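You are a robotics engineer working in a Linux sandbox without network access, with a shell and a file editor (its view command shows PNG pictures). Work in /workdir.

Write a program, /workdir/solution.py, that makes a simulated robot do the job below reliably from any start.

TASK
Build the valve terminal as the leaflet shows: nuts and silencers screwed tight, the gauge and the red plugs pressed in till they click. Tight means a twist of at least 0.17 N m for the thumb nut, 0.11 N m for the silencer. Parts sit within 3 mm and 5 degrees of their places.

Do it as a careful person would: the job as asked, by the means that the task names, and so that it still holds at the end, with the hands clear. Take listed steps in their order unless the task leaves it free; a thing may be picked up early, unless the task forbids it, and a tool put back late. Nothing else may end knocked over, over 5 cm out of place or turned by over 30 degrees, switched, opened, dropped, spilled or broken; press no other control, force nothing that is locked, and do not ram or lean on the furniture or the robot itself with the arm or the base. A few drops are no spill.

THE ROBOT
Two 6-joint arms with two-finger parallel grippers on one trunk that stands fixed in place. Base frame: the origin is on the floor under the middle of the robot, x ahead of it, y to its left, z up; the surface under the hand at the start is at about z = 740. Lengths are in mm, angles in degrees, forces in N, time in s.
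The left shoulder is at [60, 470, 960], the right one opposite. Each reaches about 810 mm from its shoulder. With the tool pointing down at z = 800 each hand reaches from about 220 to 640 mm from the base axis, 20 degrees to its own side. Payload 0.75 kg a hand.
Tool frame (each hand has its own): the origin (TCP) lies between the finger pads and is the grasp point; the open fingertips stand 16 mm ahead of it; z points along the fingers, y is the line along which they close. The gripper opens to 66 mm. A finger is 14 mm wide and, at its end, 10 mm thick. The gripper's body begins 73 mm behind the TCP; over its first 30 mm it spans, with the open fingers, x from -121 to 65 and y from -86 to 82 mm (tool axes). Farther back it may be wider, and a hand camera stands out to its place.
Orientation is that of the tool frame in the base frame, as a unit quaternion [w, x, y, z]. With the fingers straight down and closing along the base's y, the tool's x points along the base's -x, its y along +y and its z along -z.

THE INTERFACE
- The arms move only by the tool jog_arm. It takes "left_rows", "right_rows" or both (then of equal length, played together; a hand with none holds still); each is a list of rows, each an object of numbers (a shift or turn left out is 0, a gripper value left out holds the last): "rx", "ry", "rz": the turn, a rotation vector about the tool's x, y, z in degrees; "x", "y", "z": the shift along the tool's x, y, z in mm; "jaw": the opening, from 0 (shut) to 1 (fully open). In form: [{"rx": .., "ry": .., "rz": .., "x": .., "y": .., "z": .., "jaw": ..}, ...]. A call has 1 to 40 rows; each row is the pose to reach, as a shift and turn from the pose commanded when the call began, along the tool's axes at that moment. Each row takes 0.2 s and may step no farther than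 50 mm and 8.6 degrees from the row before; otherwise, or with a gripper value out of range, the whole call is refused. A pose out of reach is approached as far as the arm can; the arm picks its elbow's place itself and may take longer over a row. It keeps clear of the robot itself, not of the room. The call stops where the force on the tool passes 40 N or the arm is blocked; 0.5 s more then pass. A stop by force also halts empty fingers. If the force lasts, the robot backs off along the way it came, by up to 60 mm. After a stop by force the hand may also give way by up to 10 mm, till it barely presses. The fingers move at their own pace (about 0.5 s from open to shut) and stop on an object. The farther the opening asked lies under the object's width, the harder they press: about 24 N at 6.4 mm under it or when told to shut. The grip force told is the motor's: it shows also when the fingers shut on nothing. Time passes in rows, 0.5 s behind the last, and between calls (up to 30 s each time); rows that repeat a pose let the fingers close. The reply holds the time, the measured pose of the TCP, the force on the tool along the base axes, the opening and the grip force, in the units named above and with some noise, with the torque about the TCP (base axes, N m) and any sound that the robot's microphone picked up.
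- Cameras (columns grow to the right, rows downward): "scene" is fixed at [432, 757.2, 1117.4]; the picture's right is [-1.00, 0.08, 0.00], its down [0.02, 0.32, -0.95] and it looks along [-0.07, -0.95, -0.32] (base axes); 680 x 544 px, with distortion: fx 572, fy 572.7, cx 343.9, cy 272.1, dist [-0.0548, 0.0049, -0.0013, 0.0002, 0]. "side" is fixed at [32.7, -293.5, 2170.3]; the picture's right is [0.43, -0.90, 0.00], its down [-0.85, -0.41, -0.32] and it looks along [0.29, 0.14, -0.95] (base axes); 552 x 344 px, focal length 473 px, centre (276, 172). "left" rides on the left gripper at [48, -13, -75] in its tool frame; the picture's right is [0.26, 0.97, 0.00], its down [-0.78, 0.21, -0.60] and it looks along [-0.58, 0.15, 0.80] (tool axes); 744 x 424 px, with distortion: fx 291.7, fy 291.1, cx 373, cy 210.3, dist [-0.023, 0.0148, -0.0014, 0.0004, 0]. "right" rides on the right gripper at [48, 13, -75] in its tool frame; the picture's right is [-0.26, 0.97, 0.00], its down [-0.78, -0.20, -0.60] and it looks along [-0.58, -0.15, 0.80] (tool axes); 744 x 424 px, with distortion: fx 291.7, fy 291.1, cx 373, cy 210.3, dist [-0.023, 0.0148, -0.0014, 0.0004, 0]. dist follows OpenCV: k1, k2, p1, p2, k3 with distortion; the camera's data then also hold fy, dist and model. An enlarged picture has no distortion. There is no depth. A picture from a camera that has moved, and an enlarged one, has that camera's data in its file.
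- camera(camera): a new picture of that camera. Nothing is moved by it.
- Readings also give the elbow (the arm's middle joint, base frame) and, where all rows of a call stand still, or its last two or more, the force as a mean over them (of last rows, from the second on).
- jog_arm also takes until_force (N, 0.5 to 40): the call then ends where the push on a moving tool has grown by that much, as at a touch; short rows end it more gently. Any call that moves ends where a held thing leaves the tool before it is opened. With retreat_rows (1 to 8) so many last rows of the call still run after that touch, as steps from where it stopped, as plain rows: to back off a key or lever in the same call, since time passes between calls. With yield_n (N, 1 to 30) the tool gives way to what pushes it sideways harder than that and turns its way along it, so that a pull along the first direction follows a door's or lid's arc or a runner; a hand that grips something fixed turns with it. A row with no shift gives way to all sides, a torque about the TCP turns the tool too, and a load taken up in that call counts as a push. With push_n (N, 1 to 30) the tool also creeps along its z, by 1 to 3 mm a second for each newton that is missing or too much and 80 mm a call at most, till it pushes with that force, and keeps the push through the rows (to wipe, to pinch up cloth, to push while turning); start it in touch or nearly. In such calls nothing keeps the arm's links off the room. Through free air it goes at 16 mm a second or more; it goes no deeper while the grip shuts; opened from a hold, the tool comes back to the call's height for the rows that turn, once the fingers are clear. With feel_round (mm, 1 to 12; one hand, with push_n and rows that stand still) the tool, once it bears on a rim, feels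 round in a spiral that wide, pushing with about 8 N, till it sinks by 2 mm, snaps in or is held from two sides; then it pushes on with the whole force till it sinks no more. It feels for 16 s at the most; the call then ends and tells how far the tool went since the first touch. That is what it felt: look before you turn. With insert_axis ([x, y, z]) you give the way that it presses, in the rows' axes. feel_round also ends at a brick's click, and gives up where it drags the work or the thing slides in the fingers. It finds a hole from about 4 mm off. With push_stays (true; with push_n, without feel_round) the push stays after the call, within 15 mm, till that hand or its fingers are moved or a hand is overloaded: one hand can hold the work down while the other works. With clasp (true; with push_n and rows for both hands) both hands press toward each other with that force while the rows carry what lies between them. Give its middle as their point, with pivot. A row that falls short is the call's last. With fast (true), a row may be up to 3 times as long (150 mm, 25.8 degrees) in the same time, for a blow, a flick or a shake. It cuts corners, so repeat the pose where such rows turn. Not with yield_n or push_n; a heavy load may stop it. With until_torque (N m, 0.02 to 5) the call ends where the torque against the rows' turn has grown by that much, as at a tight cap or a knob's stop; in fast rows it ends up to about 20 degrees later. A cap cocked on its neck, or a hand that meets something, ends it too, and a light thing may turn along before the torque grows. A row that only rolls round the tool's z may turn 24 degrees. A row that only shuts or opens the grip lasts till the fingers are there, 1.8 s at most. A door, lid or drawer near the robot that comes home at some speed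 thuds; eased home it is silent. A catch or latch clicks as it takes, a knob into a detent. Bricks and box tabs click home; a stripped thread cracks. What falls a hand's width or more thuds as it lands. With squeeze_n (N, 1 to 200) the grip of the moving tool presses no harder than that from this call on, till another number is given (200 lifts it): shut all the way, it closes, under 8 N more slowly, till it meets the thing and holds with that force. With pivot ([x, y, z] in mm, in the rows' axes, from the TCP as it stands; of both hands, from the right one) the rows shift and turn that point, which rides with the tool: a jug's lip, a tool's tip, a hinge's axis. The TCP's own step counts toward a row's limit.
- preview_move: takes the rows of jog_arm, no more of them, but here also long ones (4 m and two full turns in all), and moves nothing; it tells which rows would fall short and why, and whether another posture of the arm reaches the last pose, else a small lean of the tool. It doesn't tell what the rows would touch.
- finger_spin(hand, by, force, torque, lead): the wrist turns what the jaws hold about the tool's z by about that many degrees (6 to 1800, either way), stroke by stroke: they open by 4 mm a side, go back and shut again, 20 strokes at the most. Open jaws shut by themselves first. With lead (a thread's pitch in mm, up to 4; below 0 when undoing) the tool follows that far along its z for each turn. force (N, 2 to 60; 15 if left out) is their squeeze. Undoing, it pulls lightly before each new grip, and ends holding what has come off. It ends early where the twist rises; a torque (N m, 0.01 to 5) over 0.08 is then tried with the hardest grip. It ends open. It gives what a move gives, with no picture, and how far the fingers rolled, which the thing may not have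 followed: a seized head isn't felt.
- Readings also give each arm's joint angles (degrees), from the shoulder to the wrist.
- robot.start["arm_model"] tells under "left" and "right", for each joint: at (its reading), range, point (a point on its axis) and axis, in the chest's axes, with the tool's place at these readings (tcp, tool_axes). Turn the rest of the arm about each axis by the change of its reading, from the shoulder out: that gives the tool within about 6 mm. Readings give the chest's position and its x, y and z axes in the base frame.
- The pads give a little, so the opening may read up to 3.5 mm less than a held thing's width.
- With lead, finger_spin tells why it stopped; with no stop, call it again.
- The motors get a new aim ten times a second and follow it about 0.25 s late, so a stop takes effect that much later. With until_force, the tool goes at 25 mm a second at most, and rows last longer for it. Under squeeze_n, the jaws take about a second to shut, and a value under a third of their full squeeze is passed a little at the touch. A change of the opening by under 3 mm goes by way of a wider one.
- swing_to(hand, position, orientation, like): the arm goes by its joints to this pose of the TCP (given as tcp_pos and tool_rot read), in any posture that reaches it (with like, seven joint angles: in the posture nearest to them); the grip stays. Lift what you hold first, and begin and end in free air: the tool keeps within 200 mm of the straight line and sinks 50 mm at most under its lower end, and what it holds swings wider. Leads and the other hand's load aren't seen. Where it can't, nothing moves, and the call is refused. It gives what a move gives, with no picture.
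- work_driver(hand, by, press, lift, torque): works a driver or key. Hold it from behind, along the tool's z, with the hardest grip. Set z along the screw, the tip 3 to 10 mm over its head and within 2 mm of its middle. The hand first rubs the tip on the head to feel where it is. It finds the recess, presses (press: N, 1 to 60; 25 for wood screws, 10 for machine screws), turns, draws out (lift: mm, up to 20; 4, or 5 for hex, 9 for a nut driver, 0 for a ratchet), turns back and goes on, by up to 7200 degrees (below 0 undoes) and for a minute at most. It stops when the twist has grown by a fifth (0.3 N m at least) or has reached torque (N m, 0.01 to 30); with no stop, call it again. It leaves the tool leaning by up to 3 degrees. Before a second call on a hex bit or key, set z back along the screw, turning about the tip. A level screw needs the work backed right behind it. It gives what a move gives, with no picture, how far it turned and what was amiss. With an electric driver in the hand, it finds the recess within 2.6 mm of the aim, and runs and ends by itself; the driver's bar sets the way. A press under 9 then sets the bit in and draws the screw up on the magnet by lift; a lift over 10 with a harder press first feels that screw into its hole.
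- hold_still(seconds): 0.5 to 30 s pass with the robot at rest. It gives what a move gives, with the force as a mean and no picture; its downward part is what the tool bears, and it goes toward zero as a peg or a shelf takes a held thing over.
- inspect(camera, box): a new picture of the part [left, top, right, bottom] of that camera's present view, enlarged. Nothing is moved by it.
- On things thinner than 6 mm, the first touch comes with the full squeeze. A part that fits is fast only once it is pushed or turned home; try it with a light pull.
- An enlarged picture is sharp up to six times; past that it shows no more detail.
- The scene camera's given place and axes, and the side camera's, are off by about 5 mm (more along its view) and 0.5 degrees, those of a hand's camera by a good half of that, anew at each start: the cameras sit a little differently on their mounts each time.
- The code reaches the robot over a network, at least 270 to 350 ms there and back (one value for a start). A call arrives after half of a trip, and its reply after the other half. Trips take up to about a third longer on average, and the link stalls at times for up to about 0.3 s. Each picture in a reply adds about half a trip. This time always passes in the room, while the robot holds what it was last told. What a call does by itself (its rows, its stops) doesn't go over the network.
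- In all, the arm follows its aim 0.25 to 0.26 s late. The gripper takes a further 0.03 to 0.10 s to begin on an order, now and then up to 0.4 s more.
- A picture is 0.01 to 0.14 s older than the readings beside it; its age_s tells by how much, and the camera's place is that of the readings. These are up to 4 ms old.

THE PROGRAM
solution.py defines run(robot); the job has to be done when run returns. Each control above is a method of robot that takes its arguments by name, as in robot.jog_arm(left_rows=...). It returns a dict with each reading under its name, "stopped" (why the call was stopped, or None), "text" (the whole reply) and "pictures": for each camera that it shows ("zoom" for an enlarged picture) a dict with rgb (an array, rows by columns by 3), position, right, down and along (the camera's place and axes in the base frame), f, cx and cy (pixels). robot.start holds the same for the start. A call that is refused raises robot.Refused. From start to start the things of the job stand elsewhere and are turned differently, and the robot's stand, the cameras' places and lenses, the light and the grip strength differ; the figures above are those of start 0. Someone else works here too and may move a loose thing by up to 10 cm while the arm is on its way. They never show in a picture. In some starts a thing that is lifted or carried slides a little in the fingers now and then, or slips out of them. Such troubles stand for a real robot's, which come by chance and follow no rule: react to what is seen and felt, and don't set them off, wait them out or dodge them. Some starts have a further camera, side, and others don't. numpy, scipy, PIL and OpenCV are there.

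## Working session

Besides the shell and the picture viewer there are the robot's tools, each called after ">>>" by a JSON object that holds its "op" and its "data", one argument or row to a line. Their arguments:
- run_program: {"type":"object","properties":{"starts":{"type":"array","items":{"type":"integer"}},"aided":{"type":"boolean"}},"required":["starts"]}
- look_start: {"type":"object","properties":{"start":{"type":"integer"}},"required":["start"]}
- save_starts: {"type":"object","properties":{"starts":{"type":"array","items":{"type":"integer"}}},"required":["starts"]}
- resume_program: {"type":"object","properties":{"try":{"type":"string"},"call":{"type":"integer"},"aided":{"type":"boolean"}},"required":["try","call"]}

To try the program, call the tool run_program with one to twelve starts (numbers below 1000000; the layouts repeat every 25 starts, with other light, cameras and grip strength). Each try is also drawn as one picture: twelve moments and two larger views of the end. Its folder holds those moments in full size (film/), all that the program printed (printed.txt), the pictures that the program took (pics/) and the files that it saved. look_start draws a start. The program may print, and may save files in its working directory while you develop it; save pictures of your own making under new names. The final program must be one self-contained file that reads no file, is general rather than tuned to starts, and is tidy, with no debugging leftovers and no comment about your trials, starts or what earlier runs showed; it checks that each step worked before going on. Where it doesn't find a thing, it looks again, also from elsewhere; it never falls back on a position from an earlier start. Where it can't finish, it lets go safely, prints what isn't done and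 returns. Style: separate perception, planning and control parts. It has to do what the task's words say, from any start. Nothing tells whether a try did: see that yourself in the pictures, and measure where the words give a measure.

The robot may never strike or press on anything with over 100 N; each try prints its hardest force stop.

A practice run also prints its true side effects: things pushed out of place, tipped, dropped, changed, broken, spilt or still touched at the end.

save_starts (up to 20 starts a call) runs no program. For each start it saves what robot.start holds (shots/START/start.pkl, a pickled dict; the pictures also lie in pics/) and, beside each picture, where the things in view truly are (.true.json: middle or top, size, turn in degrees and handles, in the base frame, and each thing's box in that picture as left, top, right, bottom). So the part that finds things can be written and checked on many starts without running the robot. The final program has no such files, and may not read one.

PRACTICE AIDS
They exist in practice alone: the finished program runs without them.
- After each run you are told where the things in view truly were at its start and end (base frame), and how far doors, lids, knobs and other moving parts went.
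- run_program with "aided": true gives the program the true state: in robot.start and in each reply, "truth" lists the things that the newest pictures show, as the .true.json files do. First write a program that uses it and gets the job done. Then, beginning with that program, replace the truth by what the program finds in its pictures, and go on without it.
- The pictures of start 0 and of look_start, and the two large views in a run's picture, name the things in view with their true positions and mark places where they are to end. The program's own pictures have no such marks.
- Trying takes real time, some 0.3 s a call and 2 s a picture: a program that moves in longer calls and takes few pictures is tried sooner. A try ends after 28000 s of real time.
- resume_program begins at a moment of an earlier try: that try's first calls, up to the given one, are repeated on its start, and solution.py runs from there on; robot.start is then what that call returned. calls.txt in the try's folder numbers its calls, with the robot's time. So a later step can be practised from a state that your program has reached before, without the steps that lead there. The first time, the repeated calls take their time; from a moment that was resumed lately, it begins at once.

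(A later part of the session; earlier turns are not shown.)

```bash
cd /workdir && cat src/50*.py
```

```text
# ======================================================================================
# Planning: clear ways for the hands
# ======================================================================================

FINGER_POINTS = skin(FINGER_ENDS + finger_solids(0), 8)
HOUSING_POINTS = skin(HOUSING, 26)


def finger_points(opening):
    return FINGER_POINTS + np.outer(np.sign(FINGER_POINTS[:, 1]), Y) * opening / 2


class Terrain:
    """Maps of how high things stand, seen from above, with their outlines widened by three margins."""

    TIGHT, NEAR, WIDE = 1.0, 6.0, 13.0
    CORNER, SIZE = np.array([100, -900]), np.array([950, 1500])

    def __init__(self, bodies):
        pieces = [apply(body.frame, np.r_[solid.bottom, solid.top])
                  for body in bodies + [Body(DECK, np.eye(4))] for solid in body.shape.solids if not solid.painted]
        self.maps = {margin: np.full(self.SIZE[::-1], TABLE_TOP, np.float32)
                     for margin in (self.TIGHT, self.NEAR, self.WIDE)}
        for corners in sorted(pieces, key=lambda corners: corners[:, 2].max()):
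            outline = cv2.convexHull(np.round(corners[:, :2] - self.CORNER).astype(np.int32))
            for margin, heights in self.maps.items():
                cv2.fillConvexPoly(heights, outline, corners[:, 2].max())
                cv2.polylines(heights, [outline], True, corners[:, 2].max(), int(2 * margin))

    def height(self, points, margin):
        x, y = (np.clip(points[..., axis] + (0.5 - self.CORNER[axis]), 0, self.SIZE[axis] - 1).astype(int)
                for axis in (0, 1))
        return self.maps[margin][y, x]

    def gap(self, points, margin):
        """How high above the terrain the lowest point of each set stays."""
        return np.min(points[..., 2] - self.height(points, margin), axis=-1)

    def lift(self, points):
        """How far each set of points must rise to pass over all that is known, and over any part that has been moved."""
        return 24 - np.minimum(self.gap(points, self.WIDE), points[..., 2].min(-1) - TABLE_TOP - 36)

    def crowding(self, tools, opening, give=0.0):
        """A cost for each pose of a hand that comes down from above; infinite where it would touch something."""
        costs = np.full(len(tools), np.inf)
        for first in range(0, len(tools), 2000):
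            chosen = np.arange(first, min(first + 2000, len(tools)))
            chosen = chosen[self.gap(apply(tools[chosen], HOUSING_POINTS), self.WIDE) > 6 - give]
            fingers = apply(tools[chosen], finger_points(opening))
            costs[chosen] = np.where(self.gap(fingers, self.TIGHT) > -give,
                                     np.clip((2.5 - self.gap(fingers, self.NEAR)) / 6, 0, 1), np.inf)
        return costs

    def free_rolls(self, tool, opening, most):
        """The first and last of the longest run of rolls, up to `most` either way, in which the hand touches nothing."""
        rolls = span(most, 3)
        is_free = np.isfinite(self.crowding(tool @ yawed(rolls), opening))
        runs = [run[free] for run, free in zip(*(np.split(values, np.nonzero(~is_free)[0]) for values in (rolls, is_free)))]
        longest = max(runs, key=len)
        return (longest[0], longest[-1]) if len(longest) else (0.0, 0.0)


def route(terrain, linkage, start, goal, points):
    """Poses of the tool from one set of joint angles to another, lifted so that `points` of it stay clear."""
    count = int(np.abs((goal - start) * [2, 2, 2, 1, 1, 0.7]).max() / 5) + 2
    tools = np.array([linkage.forward(joints) for joints in np.linspace(start, goal, count)])
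    floor = uniform_filter1d(maximum_filter1d(tools[:, 2, 3] + terrain.lift(apply(tools, points)), 9), 7)
    return raised(tools, np.maximum(floor - tools[:, 2, 3], 0))


def within_reach(calibration, hand, tool, pivot, leans, elbow):
    """The pose, leaned about the pivot toward the shoulder by the first of these angles that bends the elbow so far."""
    sideways = unit(np.cross(pivot - calibration.linkages[hand].shoulder, Z))
    tools = pose(pivot) @ turned(sideways, leans) @ moved(tool, -pivot)
    return next((tool for tool in tools if calibration.joints_for(hand, tool)[2] > elbow), tools[-1])


def view_pose(calibration, hand, target, distance, yaw, tilt):
    """A pose of the hand in which its camera sees the target above the fingers."""
    tool = hand_pose((0, 0, 0), yaw if hand == "right" else -yaw, tilt)
    tool = moved(tool, target - apply(tool @ calibration.mount(hand), distance * unit(np.array([0, -0.4, 1]))))
    return within_reach(calibration, hand, tool, target, np.arange(0, 45, 5), 35)


# ======================================================================================
# Planning: grasps, and where to set a part down when no one grasp brings it to its seat
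# ======================================================================================

@dataclass
class Grasp:
    """The tool's pose in a part's frame, and the part's width between the fingers."""
    tool: np.ndarray
    width: float

    @property
    def is_upright(self):
        return self.tool[2, 2] < -np.cos(np.radians(5))


@dataclass
class Pick:
    """How to take a part: the hand, its pose and its opening on the way down, and how the part will sit in it."""
    hand: str
    tool: np.ndarray
    opening: float
    grasp: Grasp
    cost: float


@functools.cache
def grasps_of(kind):
    """All grasps to choose from: the tool's poses, the widths, and a cost that favours a deep hold."""
    tools, widths, costs = [], [], []
    for pinch in kind.pinches:
        closing = pose(rotation=turn_between(Y, pinch.axis))
        across = kind.is_round and pinch.axis[2] == 0
        flips = yawed(np.arange(0, 360, 15)) @ closing if across else closing @ yawed([0, 180])
        extra = np.hypot(*pinch.point[:2]) / 10 + 2 * (kind.is_round and not across)
        for overlap, cost in ((10.0, 0.0), (5.5, 0.2), (1.7, 0.7), (0.2, 1.5)):
            leans = turned(Y, np.arange(0, 360, 7.5)) @ pose((0, 0, overlap - FINGERTIP))
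            more = (pose(pinch.point) @ flips[:, None] @ leans).reshape(-1, 4, 4)
            tools.append(more)
            widths += [pinch.width] * len(more)
            costs += [cost + extra] * len(more)
    return np.concatenate(tools), np.array(widths), np.array(costs)


def strain(joints, tools):
    """A cost for each posture: a stretched arm and a slanting hand are less exact."""
    _, shoulder, elbow, forearm, pitch, roll = np.abs(np.moveaxis(joints, -1, 0))
    slant = np.degrees(np.arccos(np.clip(-tools[..., 2, 2], -1, 1)))
    cost = (np.maximum(75 - elbow, 0) / 30) ** 2 + (slant / 45) ** 2 + (forearm / 90) ** 2 + (roll / 330) ** 2
    cost += np.maximum(shoulder - 64, 0) ** 2 / 10
    possible = (shoulder < 69.2) & (elbow > 26) & (elbow < 155) & (forearm < 90) & (abs(pitch - 66) < 50) & (roll < 160)
    return np.where(possible, cost, np.inf)


class Plan:
    """The cheapest chain of picks and placings that brings a loose part to its step's seat.

    `places` are the poses in which the part may be let go, the seats first, and `to_go` is what it costs from there.
    Without a step, any free place will do that lies away from the part `away_from`."""

    STOP_COST = 2.5
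    SEAT_WEIGHT = 3.0
    SLANTED_SCREW_COST = 0.9
    PICK_ROOM, SEAT_ROOM = 16.0, 8.0

    def __init__(self, world, part, step, away_from=None):
        self.part, self.step, self.kind, self.away_from = part, step, part.kind, away_from
        self.calibration, self.station = world.calibration, world.station
        self.terrain = Terrain(world.bodies(without=part))
        self.grasps, self.widths, self.grasp_costs = grasps_of(self.kind)
        seats = np.zeros((0, 4, 4))
        if step is not None:
            seats = world.station @ step.seat @ yawed(np.arange(0, 360, self.kind.alike or 15))
        self.seats = len(seats)
        self.places = np.concatenate([seats, self._stops(world.station)])
        self.to_go = np.where((np.arange(len(self.places)) < self.seats) | (step is None), 0.0, np.inf)
        costs = self._place_costs(self.grasps, self.widths) + self.grasp_costs / 2
        for _ in range(4):
            self.onward = np.min(costs + self.to_go[:, None], axis=1)
            self.to_go = np.minimum(self.to_go, self.STOP_COST + np.min(costs + self.onward[:, None], axis=(0, 2)))

    def _stops(self, station):
        """Free poses on the mat, at spots that are handy for the left hand, for the right one and for both."""
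        spots = apply(station, grid(np.arange(MAT_X[0] + 45, 300, 15), np.arange(-520, MAT_Y[1] - 60, 15),
                                    [-MANIFOLD_HEIGHT]))
        room = np.concatenate([circle(radius, 0) for radius in np.arange(5, min(self.kind.shape.radius, 25) + 18, 10)])
        spots = spots[self.terrain.gap(spots[:, None] + room, Terrain.WIDE) > -2]
        if self.away_from is not None:
            spots = spots[np.linalg.norm(spots - self.away_from.frame[:3, 3], axis=1) > self.away_from.kind.shape.radius + 90]
        left, right = (np.linalg.norm((spots - linkage.shoulder)[:, :2], axis=1)
                       for linkage in self.calibration.linkages.values())
        detour = np.linalg.norm(spots - station[:3, 3], axis=1) / 4
        rests = self.kind.rests()
        frames = (yawed(np.arange(0, 360, 30))[:, None] @ rests[:1 if self.part.frame[2, 2] > 0.9 else 2]).reshape(-1, 4, 4)
        outline, stops = skin(self.kind.shape.solids, 12), []
        for awkwardness in (np.abs(left - 430) + detour, np.abs(right - 430) + detour, np.maximum(left, right)):
            taken = []
            for spot in spots[np.argsort(awkwardness)]:
                if all(np.linalg.norm(spot - other) > 55 for other in taken):
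                    points = apply(moved(frames, spot), outline)
                    on_mat = apply(inverse(station), points)[..., 0].min(1) > MAT_X[0] - 0.25 * self.kind.shape.radius
                    free = on_mat & (self.terrain.height(points, Terrain.WIDE).max(1) < spot[2] + 2)
                    stops += list(moved(frames[free], spot))
                    taken += [spot] * int(free.any())
                    if len(taken) == 2:
                        break
        return np.reshape(stops, (-1, 4, 4))

    def _costs(self, frames, grasps, openings, slant, give=0.0, approach=0.0):
        """Costs by hand, frame and grasp of the hand coming there from `approach` above, slanting by at most so much."""
        costs = np.full((len(HANDS), len(frames), len(grasps)), np.inf)
        upright = frames[:, 2, :3] @ grasps[:, :3, 2].T < -np.cos(np.radians(slant))
        level = np.abs(frames[:, 2, :3] @ grasps[:, :3, 1].T) < 0.13 + 0.1 * give
        for opening in np.unique(openings):
            frame, grasp = np.nonzero(upright & level & (openings == opening))
            tools = frames[frame] @ grasps[grasp]
            strains = np.max([[strain(self.calibration.joints_for(hand, raised(tools, height)), tools) for hand in HANDS]
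                              for height in {0.0, approach}], axis=0)
            reached = np.isfinite(strains).any(0)
            strains[:, reached] += self.terrain.crowding(tools[reached], min(opening, FULL_OPENING), give)
            costs[:, frame, grasp] = strains
        return costs

    def _place_costs(self, grasps, widths, give=0.0):
        stops, step = self._costs(self.places[self.seats:], grasps, widths + self.PICK_ROOM, 58, give), self.step
        if step is None:
            return stops
        seats = self._costs(self.places[:self.seats], grasps, widths + self.SEAT_ROOM, step.slant + 2 * give, give,
                            step.entry + 25)
        if step.thread:
            seats += self.SLANTED_SCREW_COST * np.array([not Grasp(tool, 0).is_upright for tool in grasps])
        return np.concatenate([seats * self.SEAT_WEIGHT, stops], axis=1)

    def _poses_when_held(self):
        """Where the part may be once the fingers have shut, each with the least opening and a cost.

        A long part that is out of reach as it lies is taken askew: the closing fingers turn it and rake it in."""
        frame, shape = self.part.frame, self.kind.shape
        yield frame, 0.0, 0.0
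        if self.kind.is_round or frame[2, 2] < 0.9:
            return
        middle, outline = apply(frame, shape.middle), skin(shape.solids, 12)
        narrow = self.kind.pinches[0]
        for size, side, rake in itertools.product((0, 10, 20, 30, 40), (1, -1), (0, 1, -1)):
            sine, cosine = np.sin(np.radians(size)), np.cos(np.radians(size))
            spare = FULL_OPENING / 2 - (narrow.width / 2 + 18 * sine) / cosine - 5
            shift = rake * spare * about(Z, side * size) @ frame[:3, :3] @ narrow.axis
            sweep = pose(middle + np.linspace(0 * Z, shift, 12)) @ yawed(np.linspace(0, side * size, 12)) @ moved(frame, -middle)
            if spare > 0 and self.terrain.gap(apply(sweep[3:], outline), Terrain.NEAR).min() > -3:
                yield sweep[-1], FULL_OPENING, 1.5 + size / 10 + abs(rake) / 2

    def pick(self, hands_now):
        """The best way to take the part, or None. `hands_now` gives the pose in which each hand is."""
        best = None
        for frame, opening, cost in self._poses_when_held():
            if best is not None and best.cost < cost + 3:
                continue
            openings = np.clip(self.widths + self.PICK_ROOM, opening, FULL_OPENING)
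            costs = cost + self._costs(frame[None], self.grasps, openings, 58)[:, 0] + self.onward + self.grasp_costs / 2
            if opening:
                costs[:, self.widths != self.widths[0]] = np.inf
            tools = frame @ self.grasps
            for index, hand in enumerate(HANDS):
                likeness = np.einsum("nij,ij->n", tools[:, :3, :3], hands_now[hand][:3, :3])
                costs[index] += 0.15 * np.sqrt(np.maximum(3 - likeness, 0))
            index, grasp = np.unravel_index(costs.argmin(), costs.shape)
            if costs[index, grasp] < (np.inf if best is None else best.cost):
                best = Pick(HANDS[index], tools[grasp], openings[grasp], Grasp(self.grasps[grasp], self.widths[grasp]),
                            costs[index, grasp])
        return best

    def place(self, hand, grasp):
        """Where to bring the part as it is held now, and whether that is its seat; None when nowhere will do."""
        costs = self._place_costs(grasp.tool[None], np.array([grasp.width]), give=1.5)[HANDS.index(hand), :, 0]
        index = np.argmin(costs + np.minimum(self.to_go, 100))
        return (self.places[index], index < self.seats) if np.isfinite(costs[index]) else (None, False)

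    def anywhere(self, hand, grasp):
        """A pose low over a free spot for a part that is held in a way in which it can't be stood up."""
        tools = hand_pose(self.places[self.seats:, :3, 3])
        points = np.r_[apply(inverse(grasp.tool), skin(self.kind.shape.solids, 12)), finger_points(grasp.width)]
        rise = -self.terrain.gap(apply(tools, points), Terrain.NEAR)
        tools = raised(tools, rise)
        costs = np.minimum(strain(self.calibration.joints_for(hand, tools), tools), 100) + rise
        return tools[costs.argmin()] @ inverse(grasp.tool)


@dataclass
class Strokes:
    """How a hand screws a part: its pose when the part is home and the wrist unrolled, and its free range of roll."""
    tool: np.ndarray
    opening: float
    first: float
    last: float

    ROOM, MOST_ROLL = 14.0, 162.0

    @classmethod
    def plan(cls, world, hand, step):
        calibration = world.calibration
        tips = apply(world.station @ step.seat, (0, 0, step.thread.hold))
        tool = within_reach(calibration, hand, hand_pose(tips + FINGERTIP * Z), tips + 4 * Z, np.arange(6), 47)
        tool = tool @ yawed(-calibration.joints_for(hand, tool)[5] * calibration.linkages[hand].sense[5])
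        opening, terrain = step.kind.pinches[0].width + cls.ROOM, Terrain(world.bodies(without=step))
        runs = [terrain.free_rolls(raised(tool, -spare), opening + 2.5 * spare, cls.MOST_ROLL) for spare in (2, 1, 0, -2)]
        return cls(tool, opening, *next((run for run in runs if run[1] - run[0] > 60), (-45.0, 45.0)))
```

```bash
cd /workdir && cat src/60*.py
```

```text
# ======================================================================================
# Control: one arm, whose joints rest short of their aim by their friction
# ======================================================================================

class Trouble(Exception):
    """Something did not go as planned."""


def quaternion(rotation):
    x, y, z, w = Rotation.from_matrix(rotation).as_quat()
    return [float(w), float(x), float(y), float(z)]


class Arm:
    """`aim` is what the joints were last told, `joints` what they read, and `tool` is where the hand truly is.

    `way` is the direction in which each joint last moved, and `heard` gathers the sounds picked up."""

    RUN_UP = np.array([0.4, 0.7, 0.8, 0.8, 0.8, 0.8])
    STIFFNESS = np.array([1.5, 4.6, 4.0, 0.25, 0.65, 0.25])
    MOST_SHOULDER = 69.8
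    REFUSED = "refused"
    CENTRE = np.zeros(3)

    def __init__(self, robot, hand, calibration):
        self.robot, self.hand, self.calibration = robot, hand, calibration
        self.linkage = calibration.linkages[hand]
        self.heard = ""
        self.free_twists = [0.07] * 3
        self._read(robot.start)
        self.aim = self.joints
        self.way = np.ones(6)

    def _read(self, reply):
        coarse = np.delete(reply[self.hand + "_joint angles"], 2)
        fine = self.linkage.backward(read_pose(reply, self.hand), coarse)
        self.joints = coarse if np.abs(fine - coarse).max() > 1 else fine
        self.opening = reply[self.hand + "_gripper_width"]
        self.is_squeezing = reply[self.hand + "_finger_force"] > 5
        self.torque = np.array(reply[self.hand + "_wrist_torque"])
        self.heard += str(reply.get("heard") or "")

    @property
    def tool(self):
        return self.calibration.tool(self.hand, self.joints)

    def joints_for(self, tools):
        return self.calibration.joints_for(self.hand, tools)

    @property
    def roll(self):
        """The wrist's reading, counted in the way that tightens a screw."""
        return self.joints[5] * self.linkage.sense[5]

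    def roll_for(self, tool):
        return self.joints_for(tool)[5] * self.linkage.sense[5]

    @property
    def twist(self):
        """The torque against tightening, the wrist's own friction included."""
        return -self.torque @ self.tool[:3, 2]

    @property
    def friction(self):
        """The twist that shows when the wrist rolls against nothing."""
        return float(np.clip(np.median(self.free_twists), 0.04, 0.15))

    @property
    def has_clicked(self):
        """Whether a part has been heard to snap in, and not to pop out since."""
        return self.heard.rfind("snap") > self.heard.rfind("pop")

    def _lag(self, way, joints):
        """How far beyond their aim joints rest that have been rising (way 1) or falling (-1), or on average (0)."""
        reach = self.linkage.reach(joints)
        rising = np.array([-0.15, 0.002 * (reach - 330), -0.08, -0.22, -0.15, -0.2])
        falling = np.array([0.17, 0.0055 * reach, 0.8, 0.18, 0.28, 0.2])
        return (rising * (1 + way) + falling * (1 - way)) / 2

    def _within_range(self, aim):
        return np.clip(aim, [-170, -100, 16, -170, 5, -172], [170, self.MOST_SHOULDER, 172, 170, 124, 172])

    def jog(self, rows, **options):
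        """Returns why the move was stopped or refused, if it was."""
        try:
            reply = self.robot.jog_arm(**{self.hand + "_rows": rows}, **options)
        except self.robot.Refused:
            return self.REFUSED
        self._read(reply)
        return reply["stopped"]

    def _settle(self, stopped, aim):
        """Takes note of the aim with which a move ended; one that was stopped or fell short is a trouble."""
        self.aim = aim
        if stopped or np.abs(self.joints - aim).max() > 8:
            self.aim = self.joints
            self._swing_to(self.resting_aim(self.joints))
            raise Trouble(f"the {self.hand} arm did not get where it should ({stopped or 'it fell short'})")

    def _swing_to(self, aim):
        """Returns why the move was stopped or refused, if it was."""
        tool = self.linkage.forward(aim)
        try:
            reply = self.robot.swing_to(hand=self.hand, position=tool[:3, 3].tolist(),
                                        orientation=quaternion(tool[:3, :3]), like=np.insert(aim, 2, 0).tolist())
        except self.robot.Refused:
            return self.REFUSED
        self._read(reply)
        self.aim = self.joints if reply["stopped"] else aim
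        return reply["stopped"]

    def play(self, aims, opening=None):
        """Sends joint aims as rows, with more rows between those that lie far apart."""
        steps, last = [], self.aim
        for aim in map(self._within_range, aims):
            tools = [self.linkage.forward(joints) for joints in np.linspace(last, aim, 5)]
            change = 4 * np.max([np.abs(pose_twist(inverse(a) @ b)) for a, b in itertools.pairwise(tools)], axis=0)
            count = int(max(np.linalg.norm(change[:3]) / 44, np.linalg.norm(change[3:]) / 7.7,
                            np.abs(aim - last).max() / 8)) + 1
            steps += list(np.linspace(last, aim, count + 1)[1:])
            last = aim
        for first in range(0, len(steps), 40):
            back = inverse(self.linkage.forward(self.aim))
            rows = [dict(zip(("x", "y", "z", "rx", "ry", "rz"), pose_twist(back @ self.linkage.forward(aim)).tolist()))
                    for aim in steps[first:first + 40]]
            if opening is not None:
                rows[0]["jaw"] = float(np.clip(opening / FULL_OPENING, 0, 1))
            self._settle(self.jog(rows), steps[first:first + 40][-1])

    def swing(self, aim):
        """Aims at these joint angles by the robot's own means, which is more exact than rows and makes the aim known."""
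        aim = self._within_range(aim)
        stopped = self._swing_to(aim)
        if stopped == self.REFUSED:
            self.play([aim] * 2)
        else:
            self._settle(stopped, aim)

    def follow(self, path, opening=None):
        """Follows joint angles, each joint's aim leading it by its lag."""
        aims, turning_point = [], self.joints
        for joints in path:
            self.way = np.where((joints - turning_point) * self.way < -0.15, -self.way, self.way)
            turning_point = np.where((joints - turning_point) * self.way > 0, joints, turning_point)
            aims.append(joints - self._lag(self.way, joints))
        self.play(aims + aims[-1:], opening)

    def go_straight(self, tool, step=9.0):
        begin = self.tool
        change = pose_twist(inverse(begin) @ tool)
        count = int(max(np.linalg.norm(change[:3]) / step, np.linalg.norm(change[3:]) / 5)) + 1
        self.follow([self.joints_for(begin @ twist_pose(change * share)) for share in np.linspace(0, 1, count + 1)[1:]])

    def travel(self, tools, goal, opening=None):
        """Goes straight up to the first pose, along them all and straight down to the goal."""
        if tools[0, 2, 3] > self.tool[2, 3] + 4:
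            self.go_straight(tools[0])
        self.follow(self.joints_for(tools[1:]), opening)
        if tools[-1, 2, 3] > goal[2, 3] + 2:
            self.go_straight(goal)

    def _jacobian(self, tip):
        """How one degree of each joint shifts the tip (a point in the tool's frame) and turns the tool."""
        twists = self.linkage.twists(self.joints + self.calibration.offsets(self.hand))
        return adjoint(pose(-apply(self.tool, tip))) @ twists

    def arrive(self, tool, tip=CENTRE):
        """Comes to the pose with a short run-up that leaves all joints ready to go on downward.

        Waist and forearm are left ready for opposite sides, so that `steer` can go either way."""
        goal = self.joints_for(tool)
        way = np.where(self.joints_for(raised(tool, -10)) - goal < -0.05, -1.0, 1.0)
        shifts = self._jacobian(tip)[:3]
        way[:3] = -way[3] * np.sign(shifts[:, 0] @ shifts[:, 3]), 1, 1
        self.swing(goal - way * self.RUN_UP - self._lag(-way, goal))
        self.swing(goal - self._lag(way, goal))
        self.way = way
        note("arrive", self.miss(tool, tip), self.joints - goal, self.joints - self.aim)

    def miss(self, tool, tip=CENTRE):
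        """The shift of the tip and the turn that would bring the hand to the pose, in the base frame."""
        now = self.tool
        return np.r_[apply(tool, tip) - apply(now, tip), turn_vector(tool[:3, :3] @ now[:3, :3].T)]

    def height_over(self, tool, tip=CENTRE):
        return -self.miss(tool, tip)[2]

    def aside_of(self, tool, tip=CENTRE):
        return np.hypot(*self.miss(tool, tip)[:2])

    def steer(self, tool, tip, lever):
        """Steps toward a near pose without turning any joint back. An error of yaw counts as at `lever` mm."""
        weights = np.array([1, 1, 0.4, 0.5, 0.5, np.radians(max(lever, 15))])
        steps = nnls(weights[:, None] * self._jacobian(tip) * self.way, weights * self.miss(tool, tip))[0]
        self.swing(self.aim + steps * self.way)
        note("steer", self.miss(tool, tip))

    def descend(self, tool, tip=CENTRE, lever=20.0, to=0.0, give=3.0):
        """Steers down till the tip is `to` mm above its place in that pose, or till something holds it back by `give`
        mm. Returns the height that is left."""
        height, held_back = self.height_over(tool, tip), 0.0
        for _ in range(20):
            if height < to + 0.5 or held_back > give:
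                break
            wanted = max(to, height - np.clip(0.55 * (height - to), 2.2, 12))
            self.steer(raised(tool, wanted), tip, lever)
            step, height = height - wanted, self.height_over(tool, tip)
            held_back = np.clip(held_back + height - wanted, -4, np.inf if height - wanted > 0.5 * step else 0)
        return height

    def resting_aim(self, joints):
        """The aim at which the arm stays at these joint angles and presses on nothing."""
        return joints - self._lag(0, joints)

    def relax(self):
        self.swing(self.resting_aim(self.joints))

    def lean(self, force):
        """Gets the arm ready to sink, pressing down with about that force."""
        aim = self.joints - self._lag(np.eye(6)[1], self.joints)
        self.swing(aim - np.degrees(self._jacobian(self.CENTRE)[2]) / 1000 * force / self.STIFFNESS)

    def grip(self, opening):
        self.play([self.aim] * 2, opening)

    def swivel(self, axis, angle):
        """Turns the hand about the z axis of that frame, keeping whatever push it has."""
        tools = axis @ yawed(np.linspace(0, angle, int(abs(angle) / 7) + 2)) @ inverse(axis) @ self.tool
        self.play(self.joints_for(tools) + self.aim - self.joints)

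    def _rolled_aim(self, by):
        return self.aim + np.eye(6)[5] * by * self.linkage.sense[5]

    def spin(self, by, pace, until_torque=None):
        """Rolls the hand by `pace` degrees a row; returns whether the torque stopped it."""
        rows = [{"rz": float(angle)} for angle in np.linspace(0, by, int(abs(by) / pace) + 2)[1:]]
        stopped = self.jog(rows, **({"until_torque": until_torque} if until_torque else {}))
        resisted = "torque grew" in str(stopped)
        if resisted:
            self._swing_to(self.resting_aim(self.joints))
        else:
            self._settle(stopped, self._rolled_aim(by))
            if by > 0:
                self.free_twists.append(self.twist)
        return resisted

    def wrench(self, by):
        """Rolls the hand a little further, and returns the twist that it then puts on what it holds."""
        self.swing(self._rolled_aim(by))
        return self.twist - self.friction

    def feel_in(self, force):
        """Lets the robot feel round for a hole and push the part in; returns whether it felt the part go in."""
        downward = -self.linkage.forward(self.joints)[2, :3]
        stopped = self.jog([{}] * 3, push_n=force, feel_round=4, insert_axis=downward.tolist())
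        self.aim = self.joints
        self.relax()
        return "sank" in str(stopped)
```

```bash
cd /workdir && cat src/70*.py
```

```text
# ======================================================================================
# Control: what one hand does with its camera's help
# ======================================================================================

class Hand:
    """`part` is what the hand carries, by `grasp`; meanwhile it is not among the world's loose parts."""

    PARKING = {"left": hand_pose((330, 420, 1030)), "right": hand_pose((330, -480, 1030))}
    SEAT_VIEWS = ((200, 45, 22), (200, 10, 15), (210, 80, 10))
    OFFSETS = ((0, 0), (0, 0), (0.9, 0), (-0.9, 0), (0, 0.9), (0, -0.9))
    BAR_OFFSETS = ((0, 0), (0, 0), (0, 2), (0, -2), (0, 4), (0, -4), (0.9, 1), (-0.9, -1), (-0.9, 3), (0.9, -3))
    PUSHES = (12.0, 20.0)
    FIRST_STROKE = 150.0

    def __init__(self, robot, name, world):
        self.name, self.world = name, world
        self.arm = Arm(robot, name, world.calibration)
        self.eye = Eye(robot, self.arm, world)
        self.part, self.grasp = None, None

    @property
    def load(self):
        return Body(self.part.kind.shape, self.arm.tool @ inverse(self.grasp.tool))

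    @property
    def tip(self):
        """The held part's foot in the tool's frame."""
        return inverse(self.grasp.tool)[:3, 3]

    @property
    def lever(self):
        return 0.0 if self.part.kind.is_round else self.part.kind.shape.radius * 0.7

    def _outline(self, opening):
        points = [finger_points(opening), HOUSING_POINTS]
        if self.part is not None:
            points.append(apply(inverse(self.grasp.tool), skin(self.part.kind.shape.solids, 10)))
        return np.concatenate(points)

    def move_to(self, tool, opening=None, stay_clear=False):
        """Goes to the pose over all that is known, or to a clear pose straight above it."""
        arm, offsets = self.arm, self.world.calibration.offsets(self.name)
        terrain = Terrain(self.world.bodies())
        points = self._outline(max(arm.opening, opening or 0))
        if stay_clear:
            tool = raised(tool, max(terrain.lift(apply(tool, points)), 0))
        arm.travel(route(terrain, arm.linkage, arm.joints + offsets, arm.joints_for(tool) + offsets, points),
                   tool, opening)

    def rise(self):
        self.move_to(raised(self.arm.tool, 30), stay_clear=True)

    def park(self):
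        if np.linalg.norm(self.arm.miss(self.PARKING[self.name])[:3]) > 60:
            self.move_to(self.PARKING[self.name])

    def look_at(self, part, pick):
        """Where the part lies, as seen on the way to that pick."""
        self.move_to(pick.tool @ pose((0, 0, -60)), FULL_OPENING, stay_clear=True)
        frame = self.eye.loose_part(part)
        if frame is None:
            raise Trouble(f"the {part.kind.name} is not where it was")
        return frame

    def reach(self, tool, opening):
        """Brings the open fingers to that pose from above."""
        above = 6 - Terrain(self.world.bodies()).gap(apply(tool, finger_points(opening)), Terrain.WIDE)
        self.move_to(raised(tool, above), opening)
        self.lower(tool, above)

    def lower(self, tool, above):
        """Lowers the open fingers to the pose from so far above it, and once more if they come to rest amiss."""
        arm = self.arm
        for _ in range(3):
            arm.arrive(raised(tool, above))
            if arm.descend(tool, give=6) > 4:
                raise Trouble(f"the {self.name} fingers met something on their way down")
            arm.relax()
            note("lowered", arm.miss(tool))
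            if abs(arm.height_over(tool)) < 2.5 and arm.aside_of(tool) < 3:
                return

    def pick_up(self, part, pick, tool):
        """Shuts the fingers on the part with the hand at `tool`, lifts it and sees how it is held."""
        arm = self.arm
        self.reach(tool, pick.opening)
        miss = inverse(tool) @ arm.tool
        arm.grip(0)
        note("gripped", arm.opening, pick.grasp.width, pose_twist(miss))
        if not -4.5 < arm.opening - pick.grasp.width < (9 if pick.opening == FULL_OPENING else 2.5):
            arm.grip(pick.opening)
            raise Trouble(f"the fingers did not shut on the {part.kind.name} as they should")
        self.world.loose.remove(part)
        self.part, self.grasp = part, Grasp(pick.grasp.tool @ pose(miss[:3, 3] * [1, 0, 1]), pick.grasp.width)
        self.rise()
        self.eye.shoot_load(self.load)
        self._confirm_grasp()

    def _renew_grasp(self):
        """Takes the grasp from the last pictures; returns whether they show the part in the fingers."""
        frame = self.eye.held_part(self.part.kind, self.load.frame) if self.arm.opening > self.grasp.width - 5 else None
        if frame is not None:
            note("held", pose_twist(inverse(self.grasp.tool) @ inverse(frame) @ self.arm.tool))
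            self.grasp = Grasp(inverse(frame) @ self.arm.tool, self.grasp.width)
        return frame is not None

    def _confirm_grasp(self):
        if not self._renew_grasp():
            raise Trouble(f"the {self.part.kind.name} does not show in the fingers")

    def let_go(self, room):
        """Takes the load off what the fingers hold, opens them by that much and rises clear."""
        self.arm.relax()
        self.arm.grip(self.arm.opening + 1 + room)
        self.rise()

    def set_down(self, frame):
        """Lowers the held part onto a free spot till it touches; from higher up when it can't be seen well."""
        self.move_to(frame @ self.grasp.tool, stay_clear=True)
        self.eye.shoot_load(self.load)
        doubt = 5 if self._renew_grasp() else 15
        tool = frame @ self.grasp.tool
        self.move_to(raised(tool, 2 * doubt + 4))
        self.arm.arrive(raised(tool, 2 * doubt), self.tip)
        note("set down", self.arm.descend(tool, self.tip, self.lever, to=-doubt, give=1.5))
        self.part.frame = self.load.frame
        self.world.loose.append(self.part)
        self.part = None
        self.let_go(Plan.PICK_ROOM)

    def get_free(self):
        """Puts aside what the hand carries, and leaves it open and clear of all."""
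        if self.part is not None and self.arm.opening > 4:
            self.rise()
            plan = Plan(self.world, self.part, None)
            frame, _ = plan.place(self.name, self.grasp)
            self.set_down(plan.anywhere(self.name, self.grasp) if frame is None else frame)
        self.part = None
        if self.arm.is_squeezing:
            self.let_go(Plan.SEAT_ROOM)

    def install(self, step, seat):
        """Brings the held part into that pose in the station, or onto its thread there, and lets go."""
        enter = {"set": self._set, "press": self._press, "screw": self._start_thread}[step.fixing]
        can_turn = step.thread is not None and self.grasp.is_upright
        if can_turn:
            strokes = Strokes.plan(self.world, self.name, step)
            roll = self.arm.roll_for(self.world.station @ seat @ self.grasp.tool)
            seat = seat @ yawed(roll - max(min(roll, strokes.last - self.FIRST_STROKE), strokes.first))
        for offset in self.BAR_OFFSETS if step is BAR_STEP else self.OFFSETS:
            if enter(step, self._line_up(step, moved(seat, (*offset, 0)))):
                break
        else:
            raise Trouble(f"the {step.kind.name} does not go in")
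        axis, self.part = self.load.frame, None
        self.world.seated[step] = step.start_height
        if can_turn:
            angle = min(strokes.last - self.arm.roll, self.FIRST_STROKE)
            self.arm.lean(Screwing.PRESS)
            self.arm.swivel(pose(axis[:3, 3]), -angle)
            self.world.seated[step] -= step.thread.pitch * angle / 360
            note("first stroke", angle, strokes.first, strokes.last, self.arm.twist)
        self.let_go(Plan.SEAT_ROOM)
        if step.fixing == "press" and self.arm.has_clicked:
            self.world.fast.add(step)

    def _line_up(self, step, seat):
        """Brings the part close over the way into its seat; returns the hand's pose at which it would be home."""
        arm = self.arm
        self.move_to(raised(self.world.station @ seat @ self.grasp.tool, step.entry), stay_clear=True)
        station = self.eye.station_past(self.load)
        self._confirm_grasp()
        tool = station @ seat @ self.grasp.tool
        arm.arrive(raised(tool, arm.height_over(tool, self.tip) - 4), self.tip)
        arm.descend(tool, self.tip, self.lever, to=step.entry + 7)
        return self.eye.station_past(self.load) @ seat @ self.grasp.tool

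    def _set(self, step, tool):
        """Lowers the part onto its pins or studs and lets them guide it home; returns whether it went all the way."""
        arm = self.arm
        height = arm.descend(tool, self.tip, self.lever, to=step.entry - 4, give=3)
        note("set", height, arm.miss(tool, self.tip))
        if height > step.entry - 2.5:
            return False
        tool = moved(tool, -arm.miss(tool, self.tip)[:3] * [1, 1, 0])
        for give in (4, 12):
            height = arm.descend(tool, self.tip, self.lever, to=-2, give=give)
            note("set on", height, arm.miss(tool, self.tip))
            if height < 2.5:
                return True
        return False

    def _press(self, step, tool):
        """Presses the part into its port; returns whether it clicked."""
        self.arm.heard = ""
        height = self.arm.descend(tool, self.tip, self.lever, to=step.entry - 3, give=1.5)
        note("press", height, self.arm.miss(tool, self.tip))
        for force in self.PUSHES:
            if not self.arm.has_clicked:
                self.arm.feel_in(force)
                note("pressed", force, self.arm.miss(tool, self.tip), self.arm.heard)
        return self.arm.has_clicked

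    def _start_thread(self, step, tool):
        """Lowers the part till it bears on its thread; returns whether it got there."""
        length = step.thread.length
        height = self.arm.descend(tool, self.tip, self.lever, to=length - 1, give=2)
        note("thread", height, self.arm.miss(tool, self.tip))
        sank = self.arm.feel_in(self.PUSHES[0])
        note("felt", sank, self.arm.miss(tool, self.tip))
        highest = length + (3.5 if sank else 0.4 * (step.entry - length))
        return self.arm.height_over(tool, self.tip) < highest and self.arm.aside_of(tool, self.tip) < 5

    def check_seat(self, step):
        """Looks at the step's seat, from elsewhere too if need be, and notes in the world what is there."""
        world, sightings = self.world, []
        world.expect_seated(step)
        for view in self.SEAT_VIEWS:
            target = apply(world.station @ step.seat, (0, 0, 20))
            self.move_to(view_pose(world.calibration, self.name, target, *view), FULL_OPENING, stay_clear=True)
            offset = self.eye.seated_part(step)
            note("check", step, world.seated[step], None if offset is None else pose_twist(offset))
            if offset is not None and step.sits_right(offset) and (step.fixing != "press" or step in world.fast):
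                world.see_height(step, offset[2, 3])
                return
            sightings += [] if offset is None else [offset]
        if step not in world.fast or len(sightings) > 1:
            world.unseat(step, sightings[-1] if sightings else None)


# ======================================================================================
# Control: screwing
# ======================================================================================

class Screwing:
    """Turns a part that sits on its thread, stroke by stroke, and counts the turns to know its height."""

    PRESS = 1.5
    RESISTANCE = 0.1
    SNUG, TO_SPARE = 0.12, 0.05
    WAITING_HEIGHT, EASED_HEIGHT = 0.7, 0.33

    def __init__(self, hand, step):
        self.hand, self.arm, self.world, self.step = hand, hand.arm, hand.world, step
        self.strokes = Strokes.plan(self.world, hand.name, step)
        self.height = self.world.seated[step]
        self.per_mm = 360 / step.thread.pitch
        self.has_hold = False

    @contextlib.contextmanager
    def _counting(self):
        begin = self.arm.roll
        try:
            yield
        finally:
            self.height -= (self.arm.roll - begin) / self.per_mm
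            self.world.seated[self.step] = max(self.height, 0.0)

    def _take_hold(self, roll):
        """Shuts the fingers on the part anew, with the wrist at that roll."""
        arm, strokes = self.arm, self.strokes
        tool = raised(strokes.tool, self.world.seated[self.step]) @ yawed(roll)
        if self.has_hold:
            arm.relax()
            arm.grip(strokes.opening)
            arm.swing(arm.resting_aim(arm.joints_for(tool)))
            note("back", arm.miss(tool), arm.twist)
            if not -1.5 < arm.height_over(tool) < 2.5 or arm.aside_of(tool) > 2.5:
                self.hand.lower(tool, 9)
        else:
            self.hand.reach(tool, strokes.opening)
        arm.grip(0)
        note("hold", arm.miss(tool), arm.opening)
        self.has_hold = True
        if not -4 < arm.opening - self.step.kind.pinches[0].width < 2:
            raise Trouble(f"the fingers did not shut on {self.step} as they should")
        if self.height > self.step.thread.length - 1:
            arm.lean(self.PRESS)

    def _make_room(self, angle):
        """Takes a new hold unless the present one can be turned onward by that angle."""
        if not self.has_hold or self.strokes.last - self.arm.roll < angle:
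            self._take_hold(self.strokes.first)

    def _turn_down(self, to):
        """Turns the part down to that height, slowly near its seat; returns whether it resisted before."""
        while (self.height - to) * self.per_mm > 10:
            self._make_room(20)
            free = (self.height - 0.5) * self.per_mm
            most, pace = (free, 22) if free > 30 else (225, 6)
            angle = min(most, (self.height - to) * self.per_mm, self.strokes.last - self.arm.roll)
            with self._counting():
                resisted = self.arm.spin(angle, pace, self.RESISTANCE)
            note("spin", angle, pace, resisted, self.height, self.arm.twist, self.arm.miss(raised(self.strokes.tool, self.height))[:3], self.arm.opening)
            if resisted:
                return True
        return False

    def _wrench(self, twist):
        """Turns on in small steps till the part has twice held that twist; returns the twists that it held."""
        self._make_room(42)
        twists = np.zeros(0)
        with self._counting():
            while len(twists) < 7 and np.sum(twists > twist) < 2:
                twists = np.r_[twists, self.arm.wrench(6)]
        note("wrench", twists, self.arm.friction, self.height, self.arm.miss(raised(self.strokes.tool, self.height))[:3], self.arm.opening, self.arm.heard)
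        self.arm.relax()
        return twists

    def _drive(self, to, twist, to_spare=0.0):
        """Turns the part down to that height or till it holds that twist; returns whether it held it."""
        slips = 0
        while slips < 3 and self._turn_down(to):
            twists = self._wrench(twist + to_spare)
            if np.sum(twists > twist + to_spare / (1 + slips)) >= 2:
                return True
            slips += np.median(twists) > 0.5 * twist
        return False

    def _ease(self, to):
        """Turns the part back up to that height."""
        while (angle := (to - self.height) * self.per_mm) > 10:
            if not self.has_hold or self.arm.roll - self.strokes.first < 20:
                self._take_hold(min(self.strokes.first + angle + 5, self.strokes.last))
            with self._counting():
                self.arm.spin(max(-angle, self.strokes.first - self.arm.roll), 12)
            note("eased", self.height)

    def tighten(self):
        """Turns the part home; returns whether it then held the twist that counts as tight."""
        is_tight = self._drive(-2.0, self.step.thread.twist, self.TO_SPARE)
        self.world.seated[self.step] = 0.0
        return is_tight

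    def run_near(self):
        """Turns the part down till it stands a little above its seat."""
        self._drive(self.WAITING_HEIGHT, self.SNUG)

    def run_home_and_ease(self):
        """Turns the part home and a little way back."""
        self._drive(-2.0, self.SNUG)
        self._ease(self.height + self.EASED_HEIGHT + np.clip(-self.height, 0, 0.3))

    def loosen(self):
        self._ease(self.height + self.step.thread.pitch)
```

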